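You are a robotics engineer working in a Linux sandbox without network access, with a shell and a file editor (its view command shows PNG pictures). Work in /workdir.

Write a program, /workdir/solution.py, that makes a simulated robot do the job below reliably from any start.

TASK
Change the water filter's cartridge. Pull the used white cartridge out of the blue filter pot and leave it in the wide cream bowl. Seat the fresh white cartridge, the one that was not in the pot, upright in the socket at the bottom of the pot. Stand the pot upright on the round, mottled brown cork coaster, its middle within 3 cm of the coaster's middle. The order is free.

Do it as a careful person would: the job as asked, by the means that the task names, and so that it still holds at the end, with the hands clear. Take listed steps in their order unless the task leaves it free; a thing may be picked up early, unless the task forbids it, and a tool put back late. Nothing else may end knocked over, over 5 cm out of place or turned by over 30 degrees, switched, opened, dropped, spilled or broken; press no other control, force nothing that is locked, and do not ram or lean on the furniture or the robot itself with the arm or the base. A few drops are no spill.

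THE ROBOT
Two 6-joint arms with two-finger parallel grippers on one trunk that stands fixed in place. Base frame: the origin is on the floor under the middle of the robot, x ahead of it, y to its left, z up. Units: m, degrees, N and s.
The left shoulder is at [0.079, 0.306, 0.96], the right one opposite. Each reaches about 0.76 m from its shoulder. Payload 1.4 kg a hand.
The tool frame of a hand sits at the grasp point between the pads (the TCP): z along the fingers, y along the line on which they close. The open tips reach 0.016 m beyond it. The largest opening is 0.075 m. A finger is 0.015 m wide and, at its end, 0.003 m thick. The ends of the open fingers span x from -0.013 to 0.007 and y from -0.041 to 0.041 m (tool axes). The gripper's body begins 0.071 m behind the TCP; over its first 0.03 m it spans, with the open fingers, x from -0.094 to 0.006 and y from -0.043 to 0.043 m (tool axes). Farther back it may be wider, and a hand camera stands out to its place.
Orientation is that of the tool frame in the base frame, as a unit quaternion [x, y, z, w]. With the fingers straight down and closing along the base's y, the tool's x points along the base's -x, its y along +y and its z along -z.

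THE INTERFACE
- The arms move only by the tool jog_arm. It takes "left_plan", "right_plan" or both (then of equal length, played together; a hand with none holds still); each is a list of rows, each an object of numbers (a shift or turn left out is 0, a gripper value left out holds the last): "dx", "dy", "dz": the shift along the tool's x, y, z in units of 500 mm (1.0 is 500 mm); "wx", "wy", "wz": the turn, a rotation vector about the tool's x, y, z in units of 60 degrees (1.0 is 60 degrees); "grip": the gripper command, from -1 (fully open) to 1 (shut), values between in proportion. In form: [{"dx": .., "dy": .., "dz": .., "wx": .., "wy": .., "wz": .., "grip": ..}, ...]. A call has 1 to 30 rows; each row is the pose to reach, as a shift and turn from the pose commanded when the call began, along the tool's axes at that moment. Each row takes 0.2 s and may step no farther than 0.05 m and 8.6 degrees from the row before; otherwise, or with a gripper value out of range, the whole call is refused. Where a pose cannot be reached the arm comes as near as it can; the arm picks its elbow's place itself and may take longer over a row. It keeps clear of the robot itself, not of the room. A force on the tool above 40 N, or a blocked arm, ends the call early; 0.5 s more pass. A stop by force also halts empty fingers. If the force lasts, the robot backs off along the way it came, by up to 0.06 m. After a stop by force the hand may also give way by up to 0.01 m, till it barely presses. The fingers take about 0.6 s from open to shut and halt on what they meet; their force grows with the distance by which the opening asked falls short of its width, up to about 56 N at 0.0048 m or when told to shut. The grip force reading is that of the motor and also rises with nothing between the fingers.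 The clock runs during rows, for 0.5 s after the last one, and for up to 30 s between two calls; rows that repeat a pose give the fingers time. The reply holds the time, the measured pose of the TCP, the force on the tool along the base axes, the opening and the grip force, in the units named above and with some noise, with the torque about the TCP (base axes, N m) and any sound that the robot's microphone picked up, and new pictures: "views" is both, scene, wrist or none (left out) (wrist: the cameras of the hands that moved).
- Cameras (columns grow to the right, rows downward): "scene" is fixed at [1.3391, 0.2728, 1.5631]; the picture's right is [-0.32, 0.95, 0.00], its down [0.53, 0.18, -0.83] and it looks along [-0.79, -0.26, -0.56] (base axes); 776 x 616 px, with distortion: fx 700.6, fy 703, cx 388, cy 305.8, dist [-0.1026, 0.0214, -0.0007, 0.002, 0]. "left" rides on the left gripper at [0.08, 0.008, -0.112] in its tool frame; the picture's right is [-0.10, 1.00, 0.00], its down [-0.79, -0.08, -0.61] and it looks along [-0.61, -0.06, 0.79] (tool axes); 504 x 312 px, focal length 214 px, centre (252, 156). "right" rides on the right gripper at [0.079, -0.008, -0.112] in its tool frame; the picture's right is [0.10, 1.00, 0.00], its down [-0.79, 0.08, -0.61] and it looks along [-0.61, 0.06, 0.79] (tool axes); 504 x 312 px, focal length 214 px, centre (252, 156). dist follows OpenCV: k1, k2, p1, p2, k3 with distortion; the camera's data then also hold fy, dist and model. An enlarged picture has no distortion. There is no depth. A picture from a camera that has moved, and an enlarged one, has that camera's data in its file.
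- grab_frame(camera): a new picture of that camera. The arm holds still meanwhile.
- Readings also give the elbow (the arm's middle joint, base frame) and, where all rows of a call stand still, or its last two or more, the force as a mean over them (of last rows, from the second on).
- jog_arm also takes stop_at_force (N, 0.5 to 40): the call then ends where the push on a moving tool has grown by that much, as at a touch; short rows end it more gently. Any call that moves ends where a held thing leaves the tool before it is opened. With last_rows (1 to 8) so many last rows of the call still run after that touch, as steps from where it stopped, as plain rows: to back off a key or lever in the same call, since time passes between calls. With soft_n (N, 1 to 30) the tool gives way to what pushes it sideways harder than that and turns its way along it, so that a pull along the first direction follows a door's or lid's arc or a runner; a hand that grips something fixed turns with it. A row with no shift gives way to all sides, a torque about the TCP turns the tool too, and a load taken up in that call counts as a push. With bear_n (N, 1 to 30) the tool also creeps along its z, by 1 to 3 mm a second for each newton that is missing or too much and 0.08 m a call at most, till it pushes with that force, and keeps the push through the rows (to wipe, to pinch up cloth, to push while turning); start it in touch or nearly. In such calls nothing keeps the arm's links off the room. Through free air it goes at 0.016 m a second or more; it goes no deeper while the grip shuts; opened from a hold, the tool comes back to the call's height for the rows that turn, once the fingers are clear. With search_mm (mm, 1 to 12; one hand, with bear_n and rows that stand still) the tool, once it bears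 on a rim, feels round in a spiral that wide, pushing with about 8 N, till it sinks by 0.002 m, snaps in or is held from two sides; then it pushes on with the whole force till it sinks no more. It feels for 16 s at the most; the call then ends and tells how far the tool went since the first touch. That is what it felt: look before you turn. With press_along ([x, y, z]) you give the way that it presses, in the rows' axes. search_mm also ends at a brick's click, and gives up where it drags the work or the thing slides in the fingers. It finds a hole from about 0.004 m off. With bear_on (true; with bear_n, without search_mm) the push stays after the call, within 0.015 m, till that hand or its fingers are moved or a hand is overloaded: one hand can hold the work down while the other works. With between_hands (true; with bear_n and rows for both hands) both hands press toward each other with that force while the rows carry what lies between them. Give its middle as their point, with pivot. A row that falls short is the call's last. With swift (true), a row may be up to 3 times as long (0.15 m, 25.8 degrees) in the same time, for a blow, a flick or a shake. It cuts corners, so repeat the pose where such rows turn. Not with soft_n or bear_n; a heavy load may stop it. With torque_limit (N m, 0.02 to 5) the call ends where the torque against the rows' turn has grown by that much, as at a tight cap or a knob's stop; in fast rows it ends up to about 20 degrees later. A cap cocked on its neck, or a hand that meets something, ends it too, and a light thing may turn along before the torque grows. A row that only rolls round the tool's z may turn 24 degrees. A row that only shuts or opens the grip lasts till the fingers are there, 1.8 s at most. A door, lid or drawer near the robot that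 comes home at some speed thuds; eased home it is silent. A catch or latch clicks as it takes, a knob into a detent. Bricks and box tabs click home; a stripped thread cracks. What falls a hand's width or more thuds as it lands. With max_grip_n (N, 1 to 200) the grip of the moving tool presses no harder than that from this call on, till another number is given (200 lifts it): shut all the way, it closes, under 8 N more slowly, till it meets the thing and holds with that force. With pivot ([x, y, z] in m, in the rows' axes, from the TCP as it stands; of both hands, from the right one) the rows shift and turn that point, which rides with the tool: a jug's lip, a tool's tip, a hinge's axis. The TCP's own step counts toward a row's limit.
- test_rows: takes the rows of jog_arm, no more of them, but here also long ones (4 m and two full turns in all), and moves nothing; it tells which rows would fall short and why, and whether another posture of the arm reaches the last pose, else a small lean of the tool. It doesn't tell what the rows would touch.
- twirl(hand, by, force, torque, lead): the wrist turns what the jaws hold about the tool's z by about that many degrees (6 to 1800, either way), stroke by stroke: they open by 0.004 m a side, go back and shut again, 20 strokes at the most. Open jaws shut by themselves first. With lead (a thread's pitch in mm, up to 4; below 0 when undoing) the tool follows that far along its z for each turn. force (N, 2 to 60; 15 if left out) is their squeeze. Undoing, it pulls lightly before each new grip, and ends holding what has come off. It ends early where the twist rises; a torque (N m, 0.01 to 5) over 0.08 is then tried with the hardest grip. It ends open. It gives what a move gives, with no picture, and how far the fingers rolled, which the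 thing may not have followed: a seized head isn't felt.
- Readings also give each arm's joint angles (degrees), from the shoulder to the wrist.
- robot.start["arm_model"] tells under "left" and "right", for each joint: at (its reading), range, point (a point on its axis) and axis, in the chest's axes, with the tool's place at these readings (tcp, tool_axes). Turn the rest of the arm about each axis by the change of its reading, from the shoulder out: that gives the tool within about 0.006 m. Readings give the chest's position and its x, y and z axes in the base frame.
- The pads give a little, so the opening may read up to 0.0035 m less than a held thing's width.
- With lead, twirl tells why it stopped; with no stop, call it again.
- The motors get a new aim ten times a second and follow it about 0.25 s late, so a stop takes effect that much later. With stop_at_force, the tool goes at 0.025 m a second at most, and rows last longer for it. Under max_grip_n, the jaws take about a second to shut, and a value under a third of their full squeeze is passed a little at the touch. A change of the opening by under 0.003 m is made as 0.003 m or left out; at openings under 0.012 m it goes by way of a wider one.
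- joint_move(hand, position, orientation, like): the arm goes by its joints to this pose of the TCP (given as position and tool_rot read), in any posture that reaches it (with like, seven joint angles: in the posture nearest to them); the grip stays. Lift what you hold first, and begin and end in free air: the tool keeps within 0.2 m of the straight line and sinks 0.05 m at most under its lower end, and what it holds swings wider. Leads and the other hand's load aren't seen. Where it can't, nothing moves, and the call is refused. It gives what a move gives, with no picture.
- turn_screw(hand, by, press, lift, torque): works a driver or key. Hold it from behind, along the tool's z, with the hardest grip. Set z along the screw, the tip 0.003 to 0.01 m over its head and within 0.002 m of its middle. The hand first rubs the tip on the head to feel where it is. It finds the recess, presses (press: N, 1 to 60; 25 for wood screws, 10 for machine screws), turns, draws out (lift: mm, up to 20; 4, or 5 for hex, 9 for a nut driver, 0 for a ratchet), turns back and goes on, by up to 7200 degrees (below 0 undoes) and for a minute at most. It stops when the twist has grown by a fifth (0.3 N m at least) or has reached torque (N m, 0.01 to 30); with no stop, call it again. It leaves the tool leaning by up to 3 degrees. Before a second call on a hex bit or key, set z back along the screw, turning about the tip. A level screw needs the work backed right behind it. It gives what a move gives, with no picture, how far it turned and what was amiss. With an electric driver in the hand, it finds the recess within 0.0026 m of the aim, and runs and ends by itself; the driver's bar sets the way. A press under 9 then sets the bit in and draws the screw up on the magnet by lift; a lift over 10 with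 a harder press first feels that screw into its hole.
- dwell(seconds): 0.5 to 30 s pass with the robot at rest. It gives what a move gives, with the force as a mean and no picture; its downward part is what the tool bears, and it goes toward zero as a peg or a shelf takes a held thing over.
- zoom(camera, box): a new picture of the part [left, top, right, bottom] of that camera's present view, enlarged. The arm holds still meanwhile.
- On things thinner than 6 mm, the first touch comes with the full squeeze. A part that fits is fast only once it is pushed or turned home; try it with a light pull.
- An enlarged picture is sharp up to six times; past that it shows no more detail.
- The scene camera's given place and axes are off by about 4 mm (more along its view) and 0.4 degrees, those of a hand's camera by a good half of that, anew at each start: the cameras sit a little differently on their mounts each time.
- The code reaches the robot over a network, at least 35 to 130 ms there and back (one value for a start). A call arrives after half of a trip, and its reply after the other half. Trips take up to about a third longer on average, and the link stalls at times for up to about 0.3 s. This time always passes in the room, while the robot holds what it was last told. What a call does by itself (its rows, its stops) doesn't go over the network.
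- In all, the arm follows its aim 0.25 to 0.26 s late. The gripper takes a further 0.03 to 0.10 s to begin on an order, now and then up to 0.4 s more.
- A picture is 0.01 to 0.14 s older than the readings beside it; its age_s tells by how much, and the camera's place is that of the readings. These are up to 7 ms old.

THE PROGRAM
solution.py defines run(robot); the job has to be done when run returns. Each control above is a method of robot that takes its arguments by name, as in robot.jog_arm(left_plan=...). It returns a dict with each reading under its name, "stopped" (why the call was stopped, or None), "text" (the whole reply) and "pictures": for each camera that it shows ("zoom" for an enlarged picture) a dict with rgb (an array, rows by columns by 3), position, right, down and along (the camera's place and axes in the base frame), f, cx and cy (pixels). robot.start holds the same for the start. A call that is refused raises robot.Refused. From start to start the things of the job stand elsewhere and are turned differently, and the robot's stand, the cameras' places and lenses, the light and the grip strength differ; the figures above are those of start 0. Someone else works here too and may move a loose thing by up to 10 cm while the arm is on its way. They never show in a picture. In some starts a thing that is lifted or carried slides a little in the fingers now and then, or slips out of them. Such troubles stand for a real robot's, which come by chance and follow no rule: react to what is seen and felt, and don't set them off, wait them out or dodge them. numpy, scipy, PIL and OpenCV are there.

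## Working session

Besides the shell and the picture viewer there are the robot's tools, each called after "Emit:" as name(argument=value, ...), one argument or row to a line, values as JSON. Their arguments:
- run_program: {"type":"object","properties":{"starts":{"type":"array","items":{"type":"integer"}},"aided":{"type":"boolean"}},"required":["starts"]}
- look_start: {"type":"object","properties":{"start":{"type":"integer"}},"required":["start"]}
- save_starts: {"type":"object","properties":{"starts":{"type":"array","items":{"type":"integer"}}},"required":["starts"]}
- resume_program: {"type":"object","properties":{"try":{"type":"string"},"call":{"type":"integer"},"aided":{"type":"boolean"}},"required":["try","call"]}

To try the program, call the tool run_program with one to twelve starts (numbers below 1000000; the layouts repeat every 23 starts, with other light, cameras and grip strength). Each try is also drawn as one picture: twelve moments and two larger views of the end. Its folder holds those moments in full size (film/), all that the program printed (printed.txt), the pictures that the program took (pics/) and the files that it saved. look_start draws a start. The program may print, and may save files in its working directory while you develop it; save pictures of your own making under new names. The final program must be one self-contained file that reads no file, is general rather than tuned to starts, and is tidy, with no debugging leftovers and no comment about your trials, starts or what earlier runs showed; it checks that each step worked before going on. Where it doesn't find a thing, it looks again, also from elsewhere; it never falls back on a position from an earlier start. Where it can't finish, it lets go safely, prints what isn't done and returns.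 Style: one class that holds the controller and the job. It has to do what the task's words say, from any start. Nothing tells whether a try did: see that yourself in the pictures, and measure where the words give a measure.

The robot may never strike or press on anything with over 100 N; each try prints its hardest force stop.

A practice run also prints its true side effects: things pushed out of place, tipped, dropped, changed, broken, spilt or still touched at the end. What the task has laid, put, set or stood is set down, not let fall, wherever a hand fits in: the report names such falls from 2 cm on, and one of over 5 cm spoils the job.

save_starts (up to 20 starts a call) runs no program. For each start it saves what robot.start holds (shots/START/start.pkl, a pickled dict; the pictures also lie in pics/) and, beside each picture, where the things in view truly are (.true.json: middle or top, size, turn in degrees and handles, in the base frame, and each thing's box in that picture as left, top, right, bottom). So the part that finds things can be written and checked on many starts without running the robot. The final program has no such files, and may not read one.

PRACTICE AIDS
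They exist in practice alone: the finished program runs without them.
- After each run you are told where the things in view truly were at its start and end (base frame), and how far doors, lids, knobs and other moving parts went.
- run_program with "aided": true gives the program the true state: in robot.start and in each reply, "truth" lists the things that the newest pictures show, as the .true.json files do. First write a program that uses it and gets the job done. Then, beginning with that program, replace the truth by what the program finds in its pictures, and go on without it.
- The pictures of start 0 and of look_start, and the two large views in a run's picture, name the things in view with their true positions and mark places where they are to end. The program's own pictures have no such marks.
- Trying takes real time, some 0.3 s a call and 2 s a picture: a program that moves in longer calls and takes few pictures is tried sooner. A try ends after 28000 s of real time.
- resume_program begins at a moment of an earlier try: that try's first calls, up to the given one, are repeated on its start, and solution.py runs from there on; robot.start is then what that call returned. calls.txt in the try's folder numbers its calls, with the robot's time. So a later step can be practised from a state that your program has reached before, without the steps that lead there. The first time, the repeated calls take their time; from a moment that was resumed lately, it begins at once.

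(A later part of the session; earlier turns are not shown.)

```bash
cd /workdir && sed -n 44,90p src/d_search.py; sed -n 1,8p src/e_control.py; cat src/ee_look.py
```

```text
        return on_counter * np.clip(-blue / 0.3, 0, 1)
    light, blue, _ = mean(np.outer([0.02, 0.03, 0.04], axis))
    white = np.clip(2 - np.abs(blue) / 0.15, 0, 1) * np.clip((light + 0.9) / 0.4, 0, 1)
    if axis[2] < 0.9:
        return on_counter * white
    mesh, blue, _ = mean(circle(0.016, 0.06))
    return on_counter * white * np.clip(-mesh / 0.3, 0, 1) * np.clip(2 - np.abs(blue) / 0.2, 0, 1)


def search(view, models, area, colours=None, before=None, alike=45.0):
    """The likeliest poses of a thing within an area (x range, y range) of a view, best first.

    The models give its possible poses with its middle over the origin. Edges count, and what the
    function colours makes of them; with an earlier view of the same camera, only edges that are new.
    Of poses at one place whose axes are alike, only the best is given.
    """
    ticks = np.arange(-12, 13) * 0.004
    offsets = np.stack(np.meshgrid(ticks, ticks, [0.0]), -1).reshape(-1, 3)
    found = []
    for model, x, y in itertools.product(models, *(np.arange(low + 0.05, high + 0.049, 0.1) for low, high in area)):
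        thing = body(model.shape, model.foot + [x, y, 0.0], model.axis)
        if not in_picture(view, project(view, middle(thing)), -0.1 * pixels_per_metre(view, middle(thing))):
            continue
        points, normals, cues = outline(view, thing, count=32, whole=True)
        pixels = project(view, points[:, None] + offsets)
        blur = max(1.5, round(0.0018 * pixels_per_metre(view, middle(thing))))
        strength = edge_strength(view, blur, pixels, normals, cues)
        if before is not None:
            strength = np.maximum(strength - edge_strength(before, blur, pixels, normals, cues), 0)
        weights = shares(view, thing, points)[:, None] * in_picture(view, pixels) * (1 - sample(view.mask, pixels))
        score = (strength * weights).sum(0) / (0.7 * weights.sum(0) + 0.3)
        if colours:
            score *= colours(view, thing.shape, thing.foot + offsets, thing.axis)
        found.append((score.max(), body(thing.shape, thing.foot + offsets[np.argmax(score)], thing.axis)))
    best = []
    for score, thing in sorted(found, key=lambda entry: -entry[0]):
        if score > 0.08 and len(best) < 14 and all(
                flat_distance(middle(thing), middle(other)) > 0.03 or angle_between(thing.axis, other.axis) > alike
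                for other in best):
            best.append(thing)
    return best


class CartridgeChange:
    """The controller and the job. A step that goes wrong raises RuntimeError and is planned anew."""

    def __init__(self, robot):
        self.robot = robot
        self.reading = robot.start

    # ------------------------------------------------------------ looking

    def lens_at(self, hand, pose):
        """The view that a hand's camera has at a pose."""
        lens = self.lenses[hand]
        return Record(**{**vars(lens), "eye": pose[0] + pose[1] @ lens.eye, "axes": lens.axes @ pose[1].T})

    def picture(self, camera, thing=None, margin=0.03):
        """A new view in the base frame, enlarged round a thing if one is given, with the arms masked."""
        if camera == "scene":
            whole = Record(**{**vars(self.scene), "eye": self.scene.eye + self.scene_shift})
        else:
            whole = self.lens_at(camera, self.pose(camera))
        box = np.zeros(4)
        if thing is not None:
            pixels = project(whole, surface_points(thing))
            border = margin * pixels_per_metre(whole, middle(thing))
            box = np.clip([pixels.min(0) - border, pixels.max(0) + border], 0, whole.size).ravel()
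        extent = box[2:] - box[:2]
        if extent.min() > 16 and (extent / whole.size).max() < 0.75:
            view = make_view(self.robot.zoom(camera=camera, box=[int(b) for b in box])["pictures"]["zoom"])
        else:
            view = make_view(self.robot.grab_frame(camera=camera)["pictures"][camera])
        if camera == "scene":
            view.eye = view.eye + self.scene_shift
            for hand in HANDS:
                mask_balls(view, *arm_balls(self.arms[hand], *self.pose(hand), self.width(hand)))
        else:
            (position, axes), (read, frame) = self.pose(camera), self.read_pose(camera)
            view.eye, view.axes = position + axes @ frame.T @ (view.eye - read), view.axes @ frame @ axes.T
            centres, radii = fingers(self.arms[camera], self.width(camera))
            mask_balls(view, position + centres @ axes.T, radii)
        return view

    def look_pose(self, hand, name, near):
        """A pose, like the one given, from which the hand's camera looks down on a thing's top."""
        thing, (position, axes) = self.things[name], near
        forward = unit(axes[:, 2] * [1, 1, 0] + 0.1 * heading(azimuth_of(self.arms[hand], position)))
        back, up, dip = grid(np.arange(0.0, 0.19, 0.03), np.arange(0.03, 0.16, 0.02), np.arange(-40, 21, 10))
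        poses = (position - np.outer(back, forward) + np.outer(up, UP),
                 turn(np.outer(np.radians(dip), np.cross(forward, UP))) @ axes)
        lens = self.lenses[hand]
        points = surface_points(thing)
        top = points[points[:, 2] > points[:, 2].max() - 0.07]
        framed = in_picture(lens, project(lens, (top - poses[0][:, None]) @ poses[1]), 12).mean(1)
        sight = poses[0] + poses[1] @ lens.eye - [*middle(thing)[:2], points[:, 2].max()]
        elevation = np.degrees(np.arcsin(unit(sight) @ (thing.axis if upright(thing) else UP)))
        costs = (self.pose_cost(hand, poses, self.others(), self.width(hand) + 0.02, self.load(hand))
                 + 3 * (back + up) + np.abs(dip) / 80 + 4 * (1 - framed) + np.maximum(22 - elevation, 0) / 10)
        costs += [self.hiding_cost(hand, pose, name) for pose in zip(*poses)]
        k = np.argmin(costs + self.variety(len(costs)))
        if costs[k] >= UNFIT:
            raise RuntimeError(f"the {hand} hand cannot get a look")
        return poses[0][k], poses[1][k]

    def vantage(self, hand, points, things):
        """A high pose from which the hand's camera sees, past the things, many of the points from near by."""
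        arm, lens = self.arms[hand], self.lenses[hand]
        toward = np.radians(azimuth_of(arm, points.mean(0)))
        joints = self.chance.uniform([toward - 0.5, 0.9, 0.6, 0.2, -0.7, -1.9],
                                     [toward + 0.5, 2.0, 2.0, 1.65, 0.7, 1.9], (12000, 6))
        positions, axes = self.with_droop(hand, *solve_pose(arm, joints)[:2])
        eyes = positions + axes @ lens.eye
        framed = in_picture(lens, project(lens, (points - positions[:, None]) @ axes), 25).mean(1)
        costs = np.linalg.norm((eyes - points.mean(0))[:, :2], axis=1) - framed
        costs += UNFIT * (np.minimum(positions[:, 2], eyes[:, 2]) < COUNTER_Z + POT.height + 0.05)
        k = min(np.argsort(costs)[:100], key=lambda k: costs[k] - 2 * np.mean(
            visible(self.lens_at(hand, (positions[k], axes[k])), points, things)))
        return positions[k], axes[k]

    def sight(self, hand, name, span, lean=3.0):
        """Measure a resting thing with a hand's camera, and by it how the hand droops. Returns the view."""
        guess = self.things[name]
        view = self.picture(hand, guess, span + 0.01)
        seen = fit_hard(view, guess, self.in_view(name), span, (span, span, 0.008), lean if upright(guess) else 10.0)
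        position, _ = self.pose(hand)
        fix = turn_onto(seen.axis, rested(seen, guess).axis)
        thing = body(seen.shape, position + fix @ (seen.foot - position), fix @ seen.axis)
        drop = thing.foot[2] - guess.foot[2]
        if seen.support < 0.58 or seen.count < 45 or angle_between(seen.axis, thing.axis) > 10 or abs(drop) > 0.03:
            if guess.shape is CARTRIDGE:
                self.lose(name)
            raise RuntimeError(f"{TITLES[name]} is not where it was seen")
        droop = self.droop[hand]
        droop.twist = droop.twist + rotvec(fix) @ stance(azimuth_of(self.arms[hand], position))
        droop.drop += drop
        view.eye, view.axes = position + fix @ (view.eye - position) - drop * UP, view.axes @ fix.T
        self.place(name, rested(thing, guess))
        return view

    def sight_content(self, view, name):
        """Measure a cartridge that is in the pot."""
        guess, others = self.things[name], self.in_view(name)
        seen = (fit(view, guess, others, 0.008, (0.004,) * 3, 2.0) if self.seated(name)
                else fit_hard(view, guess, others, 0.015, (0.01,) * 3, 15.0))
        if seen.support < 0.6 or seen.count < 25:
            self.lose(name)
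            raise RuntimeError(f"{TITLES[name]} is not in the pot as expected")
        self.place(name, seen)

    def sight_load(self, hand):
        """Measure how the load hangs in the fingers: a cartridge with the hand's camera, the pot from afar."""
        guess = self.carried()
        camera, span, enough = ("scene", 0.025, 0.6) if guess.shape is POT else (hand, 0.012, 0.75)
        view = self.picture(camera, guess, span + 0.01)
        others = self.in_view(self.held.name, *self.contents(self.held.name))
        seen = fit_hard(view, guess, others, span, (0.008,) * 3, 8.0)
        if seen.support > enough and seen.count > 45:
            self.held.load = in_tool_frame(seen, *self.pose(hand))

    def align_scene(self, name):
        """Shift the scene camera's frame so that it sees a thing where a hand's camera has just seen it."""
        thing = self.things[name]
        seen = fit(self.picture("scene", thing, 0.04), thing, self.in_view(name), 0.03, (0.02, 0.02, 0.001), 0.5)
        if seen.support > 0.5 and seen.count > 70:
            offset = (thing.foot - seen.foot) * [1, 1, 0]
            self.scene_shift += offset
            for other in self.others(name):
                other.foot += offset

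    def confirm(self, camera, name, guess, view=None):
        """Fit a resting thing closely in a view, or else in a new, enlarged picture."""
        in_pot, coaster, others = self.holds("pot", guess), self.last_pose("coaster"), self.in_view(name)
        if name == "pot" and coaster and flat_distance(guess.foot, coaster.foot) < COASTER.radius:
            guess = body(POT, [*guess.foot[:2], coaster.foot[2] + COASTER.height], guess.axis)
        height_spread, lean = (0.001, 1.0) if camera == "scene" else (0.006, 3.0)
        view, span = (view, 0.0) if view else (self.picture(camera, guess, 0.027), 0.012)
        if in_pot:
            thing = seen = fit_hard(view, guess, others, 0.0, (0.01,) * 3, 15.0)
        else:
            view = masked(view, others) if guess.shape is CARTRIDGE else view
            seen = fit(view, guess, others, span, (0.02, 0.02, height_spread), lean if plumb(guess) else 15.0)
            thing = rested(seen, body(POT, guess.foot, seen.axis) if name == "pot" and not plumb(guess) else guess)
        share = seen.count / len(outline(view, seen, count=96, whole=True)[0])
        support = seen.support - 0.12 * in_pot      # the many edges in the pot bear out wrong poses too
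        ample = 0.65 if in_pot or camera == "scene" else 0.85
        return Record(thing=thing, support=support, share=share, score=support * min(1.0, share / ample))

    def searches(self, camera, view, name):
        """Lists of poses in which a thing may be in a view: standing or, after a fall, leaning or lying."""
        shape, last = SHAPES[name], self.last_pose(name)
        known = [thing for thing in self.in_view(name, "used", "fresh") if thing.shape is not BOWL]
        image = against_counter(view, known) if known and shape is not POT else None
        colours = None if image is None else partial(colours_on_counter, image)
        clear = masked(view, self.in_view(name, *self.contents(name)))
        area = middle(last)[:2, None] + np.array([-0.35, 0.35] if shape is CARTRIDGE else [-0.2, 0.2]) if last else WORK_AREA
        if shape is CARTRIDGE and camera != "scene" and "pot" in self.things and set(self.contents("pot")) <= {name}:
            pot = self.things["pot"]
            models = [leaning((pot.foot[2] + 0.065) * UP, azimuth, lean) for lean in range(0, 99, 14)
                      for azimuth in np.linspace(0, 360, min(lean // 3 + 1, 24), endpoint=False)]
            opening = masked(view, [], pot.foot + circle(POT.inner[1][-1] - 0.003, POT.height, 24))
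            found = search(opening, models, pot.foot[:2, None] + [-0.05, 0.05], partial(white_knob, image), alike=10.0)
            yield [guess for guess in found if cylindrical(pot, surface_points(guess))[0].max() < POT.radius]
        yield search(clear, [body(shape, COUNTER_Z * UP)], area, colours)
        if shape is POT and last:
            models = [body(POT, (COUNTER_Z + lean / 3000) * UP, stance(azimuth, lean)[:, 2])
                      for lean in (8, 16) for azimuth in range(0, 360, 30)]
            yield search(clear, models, last.foot[:2, None] + [-0.1, 0.1], alike=10.0)
        if shape is not CARTRIDGE:
            return
        before = self.scene if camera == "scene" and last else None
        azimuths = range(0, 360, 15)
        if "bowl" in self.things:
            floor = self.things["bowl"].foot + BOWL.inner[0][0] * UP
            models = [body(shape, floor[2] * UP), *(lying(np.zeros(3), azimuth, floor[2]) for azimuth in azimuths)]
            found = search(clear, models, floor[:2, None] + [-0.1, 0.1], None, before)
            yield [guess for guess in found if self.holds("bowl", guess)]
        yield search(clear, [lying(np.zeros(3), azimuth) for azimuth in azimuths], area, colours, before)

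    def candidates(self, camera, name):
        """The poses that a camera's whole view makes likely for a thing, and that leave room for the others."""
        view = self.picture(camera)
        for guesses in self.searches(camera, view, name):
            if SHAPES[name] is CARTRIDGE:
                guesses = [guess for guess in guesses if all(
                    gap(other, middle(guess), hollow=middle(guess)[2] > COUNTER_Z + 0.06) > 0.012
                    for other in self.others(name, "coaster", "bowl"))]
            fits = sorted((self.confirm(camera, name, guess, view) for guess in guesses), key=lambda seen: -seen.score)
            yield from (seen.thing for seen in fits[:3] if seen.score > 0.45)

    def locate(self, name, camera="scene"):
        """Find a thing where it was or else anywhere in a camera's view. Returns whether its place is known.

        If its place is hidden, it is taken to be still there unless it shows plainly somewhere else.
        """
        enough = 0.5 if name == "pot" else 0.65
        plain = 0.8 if SHAPES[name] is CARTRIDGE else 0.7
        best, hidden = Record(score=0.0), False
        if name in self.things:
            best = self.confirm(camera, name, self.things[name])
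            hidden = best.share < 0.15
            if hidden:
                enough = plain = 0.85
            elif best.share < 0.55 and best.support > enough:
                return True
        if best.score < plain:
            for guess in self.candidates(camera, name):
                best = max(best, self.confirm(camera, name, guess), key=lambda seen: seen.score)
                if best.score > plain:
                    break
        if best.score >= enough:
            self.place(name, best.thing)
        return best.score >= enough or hidden

    def has_moved(self, name):
        """Look whether a thing is now somewhere else."""
        before = self.things[name].foot
        return self.locate(name) and flat_distance(before, self.things[name].foot) > 0.012

    def survey(self):
        """Bring what is known up to date with the scene camera. Returns the names of the things not found."""
        for name in ("pot", "bowl", "coaster", "fresh", "used"):
            if name == "used" and not self.last_pose(name):
                if "pot" in self.things:
                    self.place(name, body(CARTRIDGE, self.things["pot"].foot + SOCKET_FLOOR * UP))
            elif not (name in self.contents("pot") or (self.held and self.held.name == name)):
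                if not self.locate(name):
                    self.lose(name)
                elif upright(self.things[name]):
                    self.ground += list((self.things[name].foot + circle(SHAPES[name].outer[1][0], 0.0))[:, :2])
        return [name for name in SHAPES if name not in self.things]

    def scan(self, name, points):
        """Look for a thing among points with one hand's camera and then the other's. Returns whether it was found."""
        for hand in self.nearest_first(points.mean(0)):
            self.set_opening(hand, GRIP_OPENING)
            self.travel(hand, self.vantage(hand, points, self.others()))
            if "pot" in self.things and cylindrical(self.things["pot"], points)[0].max() < POT.radius:
                self.sight(hand, "pot", 0.04)
            found = self.locate(name, hand)
            self.park(hand)
            if found:
                return True
        return False

    def pot_inside(self):
        return self.things["pot"].foot + np.vstack([circle(0.03, 0.05), circle(0.055, 0.09), circle(0.068, 0.126)])

    def scan_pot(self, name):
        if SHAPES[name] is not CARTRIDGE or "pot" not in self.things or self.contents("pot") or not self.locate("pot"):
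            return False
        return self.scan(name, self.pot_inside())

    def scan_counter(self, name):
        """Look for a thing round where it was, and then all over the counter."""
        x, y = grid(*(np.arange(low + 0.1, high - 0.1, 0.07) for low, high in WORK_AREA))
        points, last = np.stack([x, y, 0 * x + COUNTER_Z + 0.03], -1), self.last_pose(name)
        if not last or not self.scan(name, points[np.argsort(np.linalg.norm(points - last.foot, axis=1))[:30]]):
            self.scan(name, points)

    def look_around(self):
        """Take the hands out of the way and find all things, looking again from elsewhere for missing ones."""
        if not self.things:
            self.survey()
        for elsewhere in (False, True):
            for hand in HANDS:
                self.park(hand, elsewhere)
            for name, thing in list(self.astray.items()):
                if self.holds("pot", thing) and not elsewhere:
                    self.scan_pot(name)
            missing = self.survey()
            if not missing:
                return
        for name in missing:
            if (name != "used" or name in self.astray) and not self.scan_pot(name):
                self.scan_counter(name)
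        if not self.last_pose("used"):
            self.survey()
```

```bash
cd /workdir && cat src/f_plan.py
```

```text
    # ------------------------------------------------------------ planning

    def cartridge_grips(self, hand, thing, height):
        """Tool poses that take a cartridge at a height above its foot, and how much they are disliked.

        Where the arm is too short, the grasp point stays back and the fingers' ends do the work.
        """
        if upright(thing):
            swing, tilt, askew = grid(np.arange(-45, 46, 15), np.r_[0:70:5, 70:93:2.5], np.arange(-36, 37, 12))
            swing = swing - askew / 4      # keeps the grasp point in line with the arm as the hand rolls
            height += np.interp(tilt, [70, 80], [0.0, 0.004])[:, None]
        else:
            swing, tilt, askew = grid(np.arange(-90, 91, 15), np.arange(0, 81, 5), [0, -15, 15, 180])
        azimuth = azimuth_of(self.arms[hand], middle(thing)) + swing
        along = thing.axis @ tool_axes(azimuth, tilt)
        axes = tool_axes(azimuth, tilt, np.degrees(np.arctan(along[:, 1] / (along[:, 0] + 1e-9))) + askew)
        position = np.broadcast_to(thing.foot + height * thing.axis, (len(axes), 3))
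        slack = solve_joints(self.arms[hand], *self.with_droop(hand, position, axes, -1))[1]
        short = np.clip(1.2 * (0.001 - slack), 0, 0.03)
        cost = np.abs(swing) / 150 + np.abs(tilt - 45) / 150 + np.abs(askew) % 180 / 24 + (short / 0.008) ** 2
        if np.mean(height) > SHOULDER:      # the fingers have to pass the cartridge's body, on their wide or slim side
            along = thing.axis @ axes
            cost += tightness(np.where(along[:, 0] < 0, 0.4, 0.2) - along[:, 2], 0.25 * (not upright(thing)) + 0.01)
        if self.holds("pot", thing) and not upright(thing):
            short += 0.005
        return *backed((position, axes), short[:, None]), cost

    def rim_grips(self, hand, thing):
        """Tool poses that take the pot by its rim, with the fingers along the wall, and how much they are disliked."""
        swing, tilt, side = grid(np.arange(-45, 46, 15), np.arange(25, 76, 5), [-1, 1])
        azimuth = azimuth_of(self.arms[hand], thing.foot) + swing + 7 * side
        depth = np.interp(tilt, [45, 75], [0.013, 0.004])
        offset = (np.outer(POT.height - depth, UP) + 0.066 * side[:, None] * heading(azimuth + 90)
                  + np.interp(tilt, [45, 75], [0.0, 0.010])[:, None] * heading(azimuth))
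        tip = turn_onto(UP, thing.axis)
        cost = np.abs(swing) / 150 + np.abs(tilt - 45) / 150 + (np.maximum(tilt - 45, 0) / 25) ** 2
        return thing.foot + offset @ tip.T, tip @ tool_axes(azimuth, tilt), cost

    def plan_pick(self, name, purpose, hands=HANDS, like=None):
        """The hand and grip with which a thing is best taken; purpose(hand, name, load) plans what follows.

        With like, an earlier plan, only small changes to that are weighed.
        """
        thing, things = self.things[name], self.others(name, "coaster")
        mark = "pot" if self.holds("pot", thing) else name
        holds = ([(like.height, like.opening)] if like else [(None, GRIP_OPENING)] if name == "pot"
                 else HOLDS[:1] if upright(thing) else HOLDS if mark == name else NARROW_HOLDS)
        best = Record(cost=UNFIT)
        for hand, (height, opening) in itertools.product(hands, holds):
            positions, axes, costs = self.cartridge_grips(hand, thing, height) if height else self.rim_grips(hand, thing)
            if like:
                change = np.linalg.norm(rotvec(axes @ like.pose[1].T), axis=1) / 0.35
                costs += change + UNFIT * ((change > 1) | (np.linalg.norm(positions - like.pose[0], axis=1) > 0.05))
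            else:
                costs += self.variety(len(costs))
            for back, weight in ((0.0, 1.0), (STANDOFF, 0.5)):
                positions, axes, costs = (part[costs < min(best.cost, UNFIT / 2)] for part in (positions, axes, costs))
                if len(costs):
                    costs += weight * self.pose_cost(hand, backed((positions, axes), back), things, opening, hollow=True)
            onward = {}
            for k in np.argsort(costs):
                if costs[k] >= best.cost:
                    break
                pose = positions[k], axes[k]
                load = as_gripped(thing, *pose)
                key = (*np.round(load.axis * 15), np.round(load.foot[1] * 20))
                if key not in onward:
                    onward[key] = purpose(hand, name, load).cost
                    if self.seated(name):
                        onward[key] += self.plan_socket(hand, name, load).cost
                cost = costs[k] + onward[key]
                if cost < best.cost:
                    cost += self.hiding_cost(hand, backed(pose, STANDOFF), mark)
                if cost < best.cost:
                    best = Record(cost=cost, hand=hand, pose=pose, height=height, opening=opening)
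        return best

    def best_release(self, hand, name, load, feet, frames, cost):
        """Of the given places and stances for a load, the one where the hand best comes, lets go and leaves."""
        position, axes = tool_for(load, feet, frames)
        things, opening = self.others(name, "coaster"), opening_for(load)
        cost = cost + self.pose_cost(hand, (position, axes), things, opening)
        cost += self.reach_cost(hand, (position + 0.025 * UP, axes)) / 2
        ok = cost < UNFIT
        if ok.any():
            cost[ok] += self.pose_cost(hand, backed((position[ok], axes[ok]), STANDOFF), things, opening) / 2
        k = np.argmin(cost)
        return Record(cost=cost[k], foot=feet[k], frame=frames[k])

    def plan_put(self, hand, name, load, target, turned=0.0):
        """The best way to stand or lay a load as a target is; the hand is best turned so far from the arm's line."""
        if not upright(target):
            frames = stance(foot_azimuth(target), LYING, np.arange(0, 360, 15))
            return self.best_release(hand, name, load, np.tile(target.foot, (len(frames), 1)), frames, 0.0)
        swing, lean = grid(np.arange(-45, 46, 15), [0] if load.shape is POT else np.arange(-15, 16, 5))
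        feet = target.foot + np.outer(load.shape.outer[1][0] * np.abs(np.sin(np.radians(lean))), UP)
        frames = stance(azimuth_of(self.arms[hand], target.foot) + turned + swing, lean)
        return self.best_release(hand, name, load, feet, frames, np.abs(swing) / 150 + (lean / 14) ** 2)

    def putting(self, target, turned=0.0):
        return partial(self.plan_put, target=target, turned=turned)

    def pot_target(self):
        return body(POT, self.things["coaster"].foot + COASTER.height * UP)

    def plan_coaster(self, hand, name, load):
        return self.plan_put(hand, name, load, self.pot_target())

    def plan_socket(self, hand, name, load):
        """The best way to lower a cartridge into the pot: upright, or as nearly so as the rim allows."""
        foot = self.things["pot"].foot
        swing, slant = grid(np.arange(-45, 46, 15), [0.0, -2.5, -5.0])
        azimuth = azimuth_of(self.arms[hand], foot) + swing
        frames = stance(azimuth, slant)
        cost = np.abs(swing) / 150 - slant / 4 + self.reach_cost(hand, tool_for(load, foot + 0.085 * UP, frames))
        cost += self.pose_cost(hand, tool_for(load, foot + SOCKET_FLOOR * UP, frames),
                               self.others("used", "fresh", "coaster"), opening_for(load), hollow=True)
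        leans = np.arange(0, 21, 5)
        entry = np.array([self.reach_cost(hand, tool_for(load, foot + OVER_POT * UP, stance(azimuth, lean))) + lean / 25
                          for lean in leans])
        k = np.argmin(cost + entry.min(0))
        return Record(cost=cost[k] + entry[:, k].min(), frame=frames[k],
                      entry=stance(azimuth[k], leans[np.argmin(entry[:, k])]))

    def plan_bowl(self, hand, name, load):
        """The best way to set a cartridge down in the bowl, so that it falls or tips as little as can be."""
        bowl = self.things["bowl"]
        toward = azimuth_of(self.arms[hand], bowl.foot)
        angles = np.hstack([grid([-20, 0, 20], [-12, 0, 6, 12, 18, 24, 32, 50, 70], [0]),
                            grid(np.arange(0, 360, 45), [LYING], np.arange(0, 360, 30))])
        ahead, aside, k = grid(np.arange(-0.09, 0.01, 0.015), [-0.04, 0.0, 0.04], np.arange(angles.shape[1]))
        swing, lean, spin = angles[:, k]
        frames = stance(toward + swing, lean, spin)
        feet = bowl.foot + np.outer(ahead, heading(toward)) + np.outer(aside, heading(toward + 90))
        feet -= (lean == LYING)[:, None] * frames[:, :, 2] * CARTRIDGE.height / 2
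        points = feet[:, None] + surface_points(body(CARTRIDGE, np.zeros(3))) @ np.swapaxes(frames, 1, 2)
        radius, height = cylindrical(bowl, points)
        feet += np.outer((np.interp(radius, BOWL.inner[1][1:], BOWL.inner[0][1:]) - height).max(1), UP)
        fall = feet[:, 2] + frames[:, 2, 2] * CARTRIDGE.height / 2 - CARTRIDGE.radius - bowl.foot[2] - BOWL.inner[0][0]
        off_centre = np.hypot(ahead, aside)
        stays = (np.abs(lean) < 20) & (off_centre < 0.07)
        cost = (off_centre / 0.1) ** 2 + np.where(stays, (lean / 20) ** 2 + np.abs(swing) / 150, 0.6 + fall / 0.02)
        return self.best_release(hand, name, load, feet, frames, cost)

    def cost_with(self, name, thing, plan):
        """The cost of a plan if a thing were elsewhere."""
        actual = self.things
        self.things = {key: body(other.shape, other.foot, other.axis) for key, other in actual.items()}
        self.place(name, thing)
        cost = plan().cost
        self.things = actual
        return cost

    def free_spots(self, name):
        """Points with room for a thing on the part of the counter that things have stood on, handiest first."""
        x, y = grid(np.arange(0.25, 0.9, 0.04), np.arange(-0.7, 0.7, 0.04))
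        spots = np.stack([x, y, 0 * x + COUNTER_Z], -1)
        hull = cv2.convexHull(np.array(self.ground, np.float32))
        depth = np.array([cv2.pointPolygonTest(hull, tuple(spot[:2]), True) for spot in spots])
        room = np.min([np.linalg.norm((spots - middle(thing))[:, :2], axis=1) - thing.shape.radius
                       for thing in self.others(name)], axis=0) - SHAPES[name].radius
        good = (depth > SHAPES[name].outer[1][0]) & (room > 0.03)
        far = np.min([np.linalg.norm((spots - arm.base)[:, :2], axis=1) for arm in self.arms.values()], axis=0)
        return spots[good][np.argsort((far - np.minimum(room, 0.1))[good])]

    def plan_relay(self, name, purpose, bound):
        """Where to stand or lay a thing in order to take it anew, if that costs less than bound; else None."""
        thing, spots = self.things[name], self.free_spots(name)
        options = [(0.4, body(thing.shape, spot), purpose) for spot in spots[:24]
                   if not upright(thing) or flat_distance(spot, thing.foot) > 0.03]
        if not upright(thing):
            options += [(1.6, lying(spot, azimuth), self.putting(body(CARTRIDGE, spot)))
                        for spot in spots[:12:4] for azimuth in range(0, 360, 45)]
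        best = None
        for cost, target, onward in options:
            if cost < bound:
                cost += self.cost_with(name, target, lambda: self.plan_pick(name, onward))
            if cost < bound:
                cost += self.plan_pick(name, self.putting(target)).cost
            if cost < bound:
                bound, best = cost, target
        return best
```

```bash
cd /workdir && cat src/g_job.py; cat debug.py; cat tmp/drop.py
```

```text
    # ------------------------------------------------------------ handling

    def choose_grip(self, name, purpose, hands=HANDS, like=None):
        plan = self.plan_pick(name, purpose, hands, like)
        if plan.cost >= UNFIT:
            raise RuntimeError(f"{TITLES[name]} is out of reach")
        return plan

    def approach(self, name, purpose):
        """Bring open fingers round a thing, measuring it with the hand's camera on the way. Returns the grip."""
        mark = "pot" if name in self.contents("pot") else name
        plan = self.choose_grip(name, purpose)
        hand = plan.hand
        self.set_opening(hand, plan.opening)
        if self.toppled(name):
            self.travel(hand, self.vantage(hand, self.pot_inside(), self.others(name)))
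        else:
            self.travel(hand, self.look_pose(hand, mark, plan.pose))
        view = self.sight(hand, mark, 0.04)
        if mark != name:
            self.sight_content(view, name)
        if mark == "pot" and not self.scene_shift.any():
            self.align_scene(mark)
        plan = self.choose_grip(name, purpose, [hand])
        self.set_opening(hand, plan.opening)
        self.travel(hand, backed(plan.pose, 0.06 if name == "pot" else STANDOFF), 0.02)
        self.sight(hand, mark, 0.015, 1.0)
        plan = self.choose_grip(name, purpose, [hand], plan)
        self.line(hand, backed(plan.pose, 0.018), 0.01, 0.005)
        self.line(hand, plan.pose, 0.006, 0.003, 5)
        if mark != "pot" and self.beyond_fingers(name, plan) > 0.004:
            self.sight(hand, mark, 0.02, 1.0)
            plan = self.choose_grip(name, purpose, [hand], plan)
            self.line(hand, plan.pose, 0.006, 0.0015)
            if self.beyond_fingers(name, plan) > 0.017:
                raise RuntimeError(f"{TITLES[name]} is just out of reach")
        return plan

    def beyond_fingers(self, name, plan):
        """How far ahead of the grasp point the place is where a cartridge is to be taken."""
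        thing = in_tool_frame(self.things[name], *self.pose(plan.hand))
        return thing.foot[2] + plan.height * thing.axis[2]

    def pick(self, name, purpose):
        """Take hold of a thing and lift it. Returns the hand."""
        plan = self.approach(name, purpose)
        hand = plan.hand
        load = as_gripped(self.things[name], *self.pose(hand))
        self.set_opening(hand, 0.0)
        width = self.width(hand)
        least, most = (0.002, 0.018) if name == "pot" else (0.009, 0.024) if plan.height > SHOULDER else (0.035, 0.06)
        if not least < width < most:
            self.back_off(hand, plan.opening)
            raise RuntimeError(f"the fingers shut to {width:.3f} m, not on {TITLES[name]}")
        self.held = Record(hand=hand, name=name, load=load, width=width)
        self.lift(hand)
        return hand

    def lift(self, hand):
        """Raise the load off the counter, or out of the pot, and see how it hangs."""
        position, axes = self.pose(hand)
        if not self.holds("pot", self.carried()):
            inward = -heading(azimuth_of(self.arms[hand], position))
            ways = position + CARRY * UP + np.outer([0.0, 0.01, 0.02], inward)
            k = np.argmin(self.reach_cost(hand, (ways, np.array([axes] * 3))) + [0, 0.1, 0.2])
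            self.line(hand, (ways[k], axes), 0.008, 0.008)
        elif upright(self.carried()):
            plan, foot = self.plan_socket(hand, self.held.name, self.held.load), self.last_pose("pot").foot
            self.shift(hand, 0.035 * UP, 0.008)
            self.line(hand, tool_for(self.held.load, foot + 0.085 * UP, plan.frame), within=0.008)
            self.line(hand, tool_for(self.held.load, foot + OVER_POT * UP, plan.entry), within=0.008)
        else:
            tilts = np.radians(np.arange(0, 41, 5))
            ways = turn(np.outer(tilts, np.cross(heading(azimuth_of(self.arms[hand], position)), UP))) @ axes
            self.shift(hand, 0.02 * UP, 0.008)
            for height in (0.11, OVER_POT + 0.035):
                places = self.last_pose("pot").foot + height * UP - ways @ middle(self.held.load)
                k = np.argmin(self.reach_cost(hand, (places, ways)) + 2 * tilts)
                self.line(hand, (places[k], ways[k]), 0.01, 0.008)
        self.sight_load(hand)

    def lower(self, hand, goal, start=0.015, within=0.005, beyond=0.02):
        """Lower the load from start above a pose till it rests. Returns how far above the pose that is."""
        self.line(hand, (goal[0] + start * UP, goal[1]), 0.008, within, 5)
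        heights = []
        for _ in range(25 + int(start / 0.005)):
            position, axes = self.pose(hand)
            heights.append(position[2] - goal[0][2])
            pressing = self.aims[hand][0][2] < self.read_pose(hand)[0][2] - 0.002
            if heights[-1] < -beyond or (pressing and len(heights) > 2 and heights[-3] - heights[-1] < 0.003):
                break
            self.follow(hand, straight((position, axes), (np.r_[goal[0][:2], position[2] - 0.005], goal[1])), 0.005)
        return heights[-1]

    def back_off(self, hand, opening):
        """Open the fingers and draw them back along themselves."""
        self.set_opening(hand, opening)
        self.shift(hand, -0.055 * self.pose(hand)[1][:, 2])

    def release(self, hand, level):
        """Let go of the load where it rests, on a surface at a level."""
        self.follow(hand, straight(self.pose(hand), self.pose(hand)), 0.005, relax=True)
        held, thing, self.held = self.held, self.carried(), None
        self.place(held.name, body(thing.shape, [*thing.foot[:2], level]) if upright(thing) or thing.shape is POT
                   else lying(middle(thing), foot_azimuth(thing), level))
        self.back_off(hand, opening_for(held.load))

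    def put(self, hand, purpose, mark=None):
        """Carry the load to where purpose plans it and set it down; mark names the thing that this depends on."""
        name = self.held.name
        for _ in range(3):
            plan = purpose(hand, name, self.held.load)
            if plan.cost >= UNFIT:
                raise RuntimeError(f"{TITLES[name]} cannot be put there as it is held")
            self.travel(hand, tool_for(self.held.load, plan.foot + CARRY * UP, plan.frame), 0.02)
            if not (mark and self.has_moved(mark)):
                break
        self.sight_load(hand)
        goal = tool_for(self.held.load, plan.foot, plan.frame)
        level = surface_points(moved(self.held.load, *goal))[:, 2].min()
        if self.lower(hand, goal) > 0.018:
            raise RuntimeError(f"something is in the way of {TITLES[name]}")
        self.release(hand, level)

    def carry(self, name, purpose, mark=None):
        self.put(self.pick(name, purpose), purpose, mark)

    def relay(self, name, purpose, bearable=1.4):
        """Make a thing handier if it is awkward to take it straight to its end. Returns whether that was done.

        It is put at another spot. If it has toppled in the pot where no hand gets at it, the pot is turned
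        so that the knob points away from the arm, or else brought nearer.
        """
        direct = self.plan_pick(name, purpose).cost
        if direct < bearable:
            return False
        target = self.plan_relay(name, purpose, min(direct, AWKWARD) if self.toppled(name) else direct)
        if target:
            self.carry(name, self.putting(target))
        elif self.toppled(name) and direct > AWKWARD:
            pot = self.things["pot"]
            outward = azimuth_of(self.arms[self.nearest_first(pot.foot)[0]], pot.foot)
            askew = (outward - foot_azimuth(self.things[name])) % 360 - 180
            spots = [] if abs(askew) > 45 else self.free_spots("pot")
            self.carry("pot", self.putting(body(POT, spots[0]) if len(spots) else pot, np.clip(askew, -60, 60)))
            self.lose(name)
        else:
            return False
        return True

    def insert(self, hand):
        """Lower the held cartridge into the socket; where it meets the socket's rim, try again close beside."""
        def above(height, frame, offset=(0.0, 0.0, 0.0)):
            return tool_for(self.held.load, self.things["pot"].foot + height * UP + frame @ offset, frame)

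        plan = self.plan_socket(hand, self.held.name, self.held.load)
        if plan.cost >= UNFIT:
            raise RuntimeError("the socket is out of reach")
        self.travel(hand, above(OVER_POT, plan.entry), 0.02)
        self.sight_load(hand)
        for height, span, lean in ((0.085, 0.015, 2.0), (0.06, 0.008, 0.4)):
            self.line(hand, above(height, plan.frame), 0.01, 0.004)
            self.sight(hand, "pot", span, lean)
        for offset in [np.zeros(3), *(0.004 * heading([0, 180, 60, 240, 120, 300])), *circle(0.008, 0.0, 8)]:
            goal = above(SOCKET_FLOOR, plan.frame, offset)
            if self.lower(hand, goal, SOCKET_TOP - SOCKET_FLOOR + 0.01, 0.002, 0.01) < 0.008:
                return
            self.shift(hand, 0.015 * UP, 0.008)
        raise RuntimeError("the cartridge does not go into the socket")

    def recover(self):
        """After a trouble: put down what is held, and draw the hands back from what they touch."""
        if self.held:
            hand, name = self.held.hand, self.held.name
            self.lift(hand)
            self.survey()
            spots = self.free_spots(name)[:12]
            targets = [self.things[name], *(body(SHAPES[name], spot) for spot in spots)]
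            if not upright(self.carried()) and name != "pot":
                targets += [lying(spot, azimuth) for spot in spots[::3] for azimuth in range(0, 360, 45)]
            purposes = [self.putting(target) for target in targets]
            self.put(hand, min(purposes, key=lambda purpose: purpose(hand, name, self.held.load).cost))
        for hand in HANDS:
            pose, width = self.pose(hand), self.width(hand)
            if pose[0][2] > COUNTER_Z and self.clearance(hand, pose, self.others(), width) < 0.01:
                if width > 0.002:
                    self.back_off(hand, max(GRIP_OPENING, min(width + 0.005, FULL_OPENING)))
                else:
                    self.shift(hand, 0.04 * UP)

    def let_go(self):
        """Set down what is still held right where it is, and take the hands away."""
        if self.held:
            hand, (position, axes) = self.held.hand, self.pose(self.held.hand)
            height = surface_points(self.carried())[:, 2].min() - COUNTER_Z
            self.lower(hand, (position - height * UP, axes), height)
            self.release(hand, COUNTER_Z)
        for hand in HANDS:
            self.park(hand)

    # ------------------------------------------------------------ the job

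    def move_pot(self):
        if not self.relay("pot", self.plan_coaster):
            self.carry("pot", self.plan_coaster, "coaster")

    def discard_used(self):
        if not self.relay("used", self.plan_bowl, AWKWARD):
            self.carry("used", self.plan_bowl, "bowl")

    def seat_fresh(self):
        if self.relay("fresh", self.plan_socket):
            return
        hand = self.pick("fresh", self.plan_socket)
        frame = self.plan_socket(hand, "fresh", self.held.load).frame
        near = tool_for(self.held.load, self.things["pot"].foot + 0.09 * UP, frame)
        self.travel(hand, self.look_pose(hand, "pot", near), 0.025)
        self.sight(hand, "pot", 0.04)
        self.sight_load(hand)
        self.insert(hand)
        near = self.pose(hand)
        self.release(hand, self.things["pot"].foot[2] + SOCKET_FLOOR)
        self.travel(hand, self.look_pose(hand, "pot", near))
        self.sight_content(self.sight(hand, "pot", 0.015), "fresh")

    def undone(self):
        """The parts of the job that are not done, each with its step and the things that it needs."""
        parts = [(self.on_coaster(), self.move_pot, {"pot", "coaster"}, "the pot is not on the coaster"),
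                 ("used" in self.contents("bowl"), self.discard_used, {"used", "bowl", "pot"},
                  "the used cartridge is not in the bowl"),
                 (self.seated("fresh"), self.seat_fresh, {"fresh", "pot", "used"},
                  "the fresh cartridge is not in the socket")]
        return [Record(step=step, needs=needs, words=words) for done, step, needs, words in parts if not done]

    def next_step(self):
        """The step that is due, or None when there is none that can be taken."""
        steps = [part.step for part in self.undone() if part.needs <= set(self.things) and self.troubles[part.step] < 8]
        if "used" in self.contents("pot"):
            steps = [step for step in steps if step != self.seat_fresh]
        if self.toppled("used") or self.toppled("fresh"):
            steps.sort(key=lambda step: (step == self.move_pot) == plumb(self.things["pot"]))
        elif self.seated("used") and plumb(self.things["pot"]) and steps == [self.move_pot, self.discard_used]:
            later = self.cost_with("pot", self.pot_target(), lambda: self.plan_pick("used", self.plan_bowl))
            if self.plan_pick("used", self.plan_bowl).cost + 1 < later:
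                steps.reverse()
        return min(steps, key=lambda step: self.troubles[step] // 4, default=None)

    def run(self):
        """Look, take the step that is due and look again, till the job is done or nothing more can be."""
        for _ in range(24):
            step = None
            try:
                self.recover()
                self.look_around()
                step = self.next_step()
                if step is None:
                    break
                step()
            except (RuntimeError, self.robot.Refused) as trouble:
                print(f"Trouble: {trouble}.")
                self.troubles[step] += 1
        try:
            self.let_go()
        except (RuntimeError, self.robot.Refused) as trouble:
            print(f"Trouble: {trouble}.")
        for name in SHAPES.keys() - self.things.keys():
            print(f"Not found: {TITLES[name]}.")
        print("\n".join(f"Not done: {part.words}." for part in self.undone()) or "The job is done.")


def run(robot):
    CartridgeChange(robot).run()


# ================= development wrapper (not part of the final program)
import time as _time, traceback as _tb, pickle as _pickle
_file = open('log.txt', 'w')
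_state = Record(truth={}, n=0, me=None, depth=0)
np.set_printoptions(precision=4, suppress=True, linewidth=200)


def _note_truth(reply):
    for t in reply.get("truth") or []:
        if isinstance(t, dict) and "centre" in t:
            if "drawer" not in t["name"]:
                key = t["name"] + "'" * sum(u["name"] == t["name"] for u in reply["truth"][:reply["truth"].index(t)])
                _state.truth[key] = t


class _Robot:
    def __init__(self, robot):
        self._r = robot
        self.start = robot.start
        self.Refused = robot.Refused
        self.calls = 0
        _note_truth(robot.start)

    def __getattr__(self, name):
        f = getattr(self._r, name)
        def call(**k):
            self.calls += 1
            r = f(**k)
            _note_truth(r)
            _calls.append((name, k, {a: b for a, b in r.items() if a not in ("pictures", "text")}))
            if name in ("jog_arm", "dwell"):
                hs = [h for h in HANDS if h + "_plan" in k] or list(HANDS)
                extra = [x for x in r if "reach" in x or "sound" in x or "heard" in x]
                for h in hs:
                    _log(f"#{self.calls} {name} {h} n={len(k.get(h + '_plan', []))} t={r.get('t')} p={r[h + '_position']} F={r[h + '_contact_force']} w={r[h + '_width']} g={r[h + '_grip_force']}",
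                         r["stopped"] or "", *[f"{x}: {r[x]}" for x in extra])
            return r
        return call


def _log(*a):
    _file.write("  " * _state.depth + " ".join(str(x) for x in a) + "\n"); _file.flush()


def _fmt(a):
    if isinstance(a, Record) and hasattr(a, "foot") and hasattr(a, "axis"):
        return f"<{a.foot} {a.axis}>"
    if isinstance(a, Record) and hasattr(a, "rgb"):
        return "view"
    if isinstance(a, Record):
        return "{" + ", ".join(f"{k}={_fmt(v)}" for k, v in vars(a).items()) + "}"
    if isinstance(a, tuple) and len(a) == 2 and getattr(a[1], "shape", None) == (3, 3):
        return f"({a[0]} z={a[1][:, 2]})"
    if isinstance(a, np.ndarray) and a.size > 9:
        return "points"
    if callable(a):
        return getattr(a, "__name__", "f")
    if isinstance(a, float):
        return f"{a:.4f}"
    return str(a)


_fit = fit
def fit(view, guess, others=(), *a, **k):
    seen = _fit(view, guess, others, *a, **k)
    if a and a[0] == 0:
        return seen
    _state.n += 1
    name = [n for n, s in SHAPES.items() if s is guess.shape][0]
    _log(f"fit[{_state.n}] {name} d={(seen.foot - guess.foot) * 1000} lean={angle_between(seen.axis, guess.axis):.1f} sup={seen.support:.2f} n={seen.count}")
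    im = np.ascontiguousarray(view.rgb[:, :, ::-1].astype(np.uint8))
    for t, col in ((guess, (0, 255, 255)), (seen, (0, 0, 255))):
        P = outline(view, t, others, 64)[0]
        for u in project(view, P):
            cv2.circle(im, tuple(int(x) for x in u * 16), 16, col, -1, cv2.LINE_AA, 4)
    cv2.putText(im, f"{_state.n} {name} {seen.support:.2f} {seen.count}", (5, 20), 0, 0.6, (0, 255, 0), 2)
    cv2.imwrite(f"fit_{_state.n:03d}.jpg", im)
    if DUMP:
        _pickle.dump((Record(**{**vars(view), "slopes": {}, "rgb": view.rgb.astype(np.uint8), "mask": view.mask.astype(np.uint8)}), name, vars(guess), [vars(o) for o in others], a, k), open(f"fit_{_state.n:03d}.pkl", "wb"))
    return seen


def _wrap(name):
    f = getattr(CartridgeChange, name)
    def g(self, *a, **k):
        _state.me = self
        _log(f"> {name}", *map(_fmt, a))
        _state.depth += 1
        t0 = _time.process_time()
        try:
            r = f(self, *a, **k)
        except Exception as e:
            _state.depth -= 1
            _log(f"! {name}: {e!r}")
            raise
        _state.depth -= 1
        more = ""
        if name == "sight":
            d = self.droop[a[0]]
            more = f"drop={d.drop * 1000:.1f} twist={np.degrees(d.twist)} thing={_fmt(self.things[a[1]])}"
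        if name in ("sight_load", "pick") and self.held:
            l = self.held.load
            more = f"load={_fmt(l)} knob={(l.foot + KNOB * l.axis) * 1000} world={_fmt(moved(l, *self.pose(self.held.hand)))}"
        if r is not None or more:
            _log(f"< {name}", _fmt(r), more, f"cpu={_time.process_time() - t0:.1f}")
        if name in ("survey",):
            for n, t in self.things.items():
                _log("   known", n, _fmt(t))
        if name in ("survey", "sight", "sight_load") and _state.truth:
            for n, t in _state.truth.items():
                if name == "survey" or t != _seen.get(n):
                    _log("   truth", n, t["centre"], t.get("foot_top_z"), {k: v for k, v in t.items() if k in ("lean", "tilt", "up", "axis")})
                _seen[n] = t
        return r
    setattr(CartridgeChange, name, g)


_seen = {}
_calls = []
DUMP = True
for _n in _LOGGED:
    if hasattr(CartridgeChange, _n):
        _wrap(_n)


def run(robot):
    try:
        CartridgeChange(_Robot(robot)).run()
    except Exception:
        print(_tb.format_exc()[-600:]); _log(_tb.format_exc())
    _pickle.dump(({a: b for a, b in robot.start.items() if a != "text"}, _calls), open("calls.pkl", "wb"))


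LIMIT = 900
_old_getattr = _Robot.__getattr__
def _limited(self, name):
    if self.calls > LIMIT:
        raise KeyError("call limit")
    return _old_getattr(self, name)
_Robot.__getattr__ = _limited

LIMIT = 420
_line = CartridgeChange.line
def _dropping_line(self, hand, goal, *a, **k):
    if not hasattr(self, "dropped"):
        self.rng = np.random.default_rng(int(self.robot.start["pictures"]["scene"]["position"][0] * 1e4))
        self.victim = ("used", "fresh")[self.rng.integers(2)]
        self.dropped = False
    _line(self, hand, goal, *a, **k)
    if not self.dropped and self.held and self.held.name == self.victim and self.holds("pot", self.carried()):
        h = self.carried().foot[2] - self.last_pose("pot").foot[2]
        if 0.07 < h < 0.1:
            self.dropped = True
            az = self.rng.uniform(90, 270)
            self.shift(hand, 0.017 * heading(az) - 0.01 * UP)
            print("TEST: letting go of", self.victim, "toward", round(az))
            self.set_opening(hand, 0.04)
            self.set_opening(hand, 0.0)
CartridgeChange.line = _dropping_line
```

```bash
cd /workdir && cat t20.py | head -60; cat t4.py; cat t5.py; cat tmp/sub.py; cat lg.sh ev.sh; ls runs | tail -20
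```

```text
from t12 import *
import os
A=[]
for run in sorted(glob.glob('runs/013_*')+glob.glob('runs/02[24]_*')):
    if not os.path.exists(run+'/calls.pkl'): continue
    st=pickle.load(open(run+'/calls.pkl','rb'))[0]; eye0=np.array(st['pictures']['scene']['position'])
    pot=[t for t in st['truth'] if t['name'].startswith('water')][0]['centre']
    L=open(run+'/log.txt').read().split('\n'); base=None; out=run[5:]
    for j,l in enumerate(L):
        m=re.search(r"truth water filter pot (\[.*?\])",l)
        if m: pot=eval(m[1])
        m=re.match(r"\s*fit\[(\d+)\] pot",l)
        if not m: continue
        kind='align' if '> align_scene' in L[j-1] else 'load' if '> sight_load' in L[j-1] else None
        if not kind: continue
        v,g,o,a,k=load(f'{run}/fit_{int(m[1]):03d}.pkl')
        if np.linalg.norm(v.eye-eye0)>0.1: continue
        T=pot
        if kind=='load':
            for l2 in L[j+1:j+8]:
                m2=re.search(r"truth water filter pot (\[.*?\])",l2)
                if m2: T=eval(m2[1]); break
        s=fit_hard(v,g,o,a[0],(0.02,)*3,a[2]); u=unit(middle(s)-v.eye)
        e=(middle(s)-(v.eye-eye0)-T)*1e3
        if kind=='align' and base is None: base=e; out+=f" align {e@u:5.1f} s={s.support:.2f}"
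        elif kind=='load' and base is not None:
            d=e-base; out+=f" | {d@u:5.1f} {np.linalg.norm(d-(d@u)*u):3.1f} {s.support:.2f}"; A.append((d@u,e@u))
    print(out[:150],flush=True)
print(np.mean(A,0),np.std(A,0))
from dev import *
import sys,time
for i in range(int(sys.argv[1]),int(sys.argv[2])):
    s=start(i); T=truth(i); t0=time.time()
    c=CartridgeChange(Record(start=s,grab_frame=lambda camera:s))
    o=f'{i:2d}'; bad=False
    for n in ('pot','bowl','coaster','fresh'):
        g=next(c.candidates('scene',n),None)
        e=flat_distance(g.foot,T[n].foot)*1e3 if g and n in T else -1
        if g: c.place(n,g)
        bad|=e>26 or e<0; o+=f' | {n[:4]} {e:3.0f}'
    if bad or i%20==0: print(o,'%.1fs'%(time.time()-t0),flush=True)
from dev import *
import sys,time
def desc(c,pl):
    if pl.cost>=UNFIT: return 'UNFIT'
    p,R=pl.pose; az=azimuth_of(c.arms[pl.hand],p); zaz=np.degrees(np.arctan2(R[1,2],R[0,2]))
    return '%s %.2f r%.2f t%.0f sw%.0f ro%.0f o%.0f'%(pl.hand[0],pl.cost,flat_distance(p,c.arms[pl.hand].base),angle_between(R[:,2],-UP),zaz-az,np.degrees(np.arcsin(R[2,1])),pl.opening*1000)
def setup(i):
    c=CartridgeChange(Record(start=start(i))); c.things=truth(i)
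    c.ground=[point[:2] for thing in c.things.values() for point in thing.foot + circle(thing.shape.outer[1][0], 0.0)]
    return c
if __name__=='__main__':
  for i in map(int,sys.argv[1:]):
    c=setup(i); t0=time.time()
    o=f'{i:2d} pot '+desc(c,c.plan_pick('pot',c.plan_coaster))
    o+=' | used now %.2f'%min(99,c.plan_pick('used',c.plan_bowl).cost)
    c.place('pot',c.pot_target())
    pl=c.plan_pick('used',c.plan_bowl); o+=' later '+desc(c,pl)
    if pl.cost<UNFIT:
        b=c.plan_bowl(pl.hand,'used',as_gripped(c.things['used'],*pl.pose)); o+=' rho%.3f lean%d'%(flat_distance(b.foot,c.things['bowl'].foot),angle_between(b.frame[:,2],UP))
    c.things['used']=body(CARTRIDGE,c.things['bowl'].foot+.01*UP)
    pl=c.plan_pick('fresh',c.plan_socket); o+=' | fresh '+desc(c,pl)
    if pl.cost>1.4:
        sp=c.plan_relay('fresh',c.plan_socket,pl.cost)
        if sp is not None:
            o+=' via '+str(sp.foot[:2].round(2))+desc(c,c.plan_pick('fresh',c.putting(sp))); c.things['fresh']=sp; o+=' then '+desc(c,c.plan_pick('fresh',c.plan_socket))
    print(o,'%.0fs'%(time.time()-t0),flush=True)
def sub(p, old, new):
    p='/workdir/src/'+p
    s=open(p).read(); assert s.count(old)==1, (p, old, s.count(old)); open(p,'w').write(s.replace(old,new))
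#!/bin/bash
# lg.sh run pattern before after
grep -v "^ *truth\|known\|> locate\|< locate\|> park\|> sight\|> relay\|< relay" runs/$1/log.txt | sed 's/^ *//; s/jog_arm //; s/cpu=.*//; s/  */ /g' | grep -m${5:-1} -B$3 -A$4 -- "$2" | cut -c1-200
#!/bin/bash
# ev.sh run : top-level events
grep "^> \|^! \|^  > carry\|^    > carry\|> scan \|< scan \|< choose\|< plan_relay\|! send\|! travel\|! lift" runs/$1/log.txt | grep -v "> recover\|> park\|> survey" | sed 's/^ *//; s/  */ /g; s/cpu.*//; s/RuntimeError//; s/, height.*//' | cut -c1-${2:-130} | uniq
018_start15
019_start12
020_start12
021_start12
022_start29
022_start32
022_start37
022_start38
022_start42
022_start43
022_start44
022_start45
023_start29
024_start38
024_start43
024_start46
024_start47
024_start48
024_start49
025_start38
```

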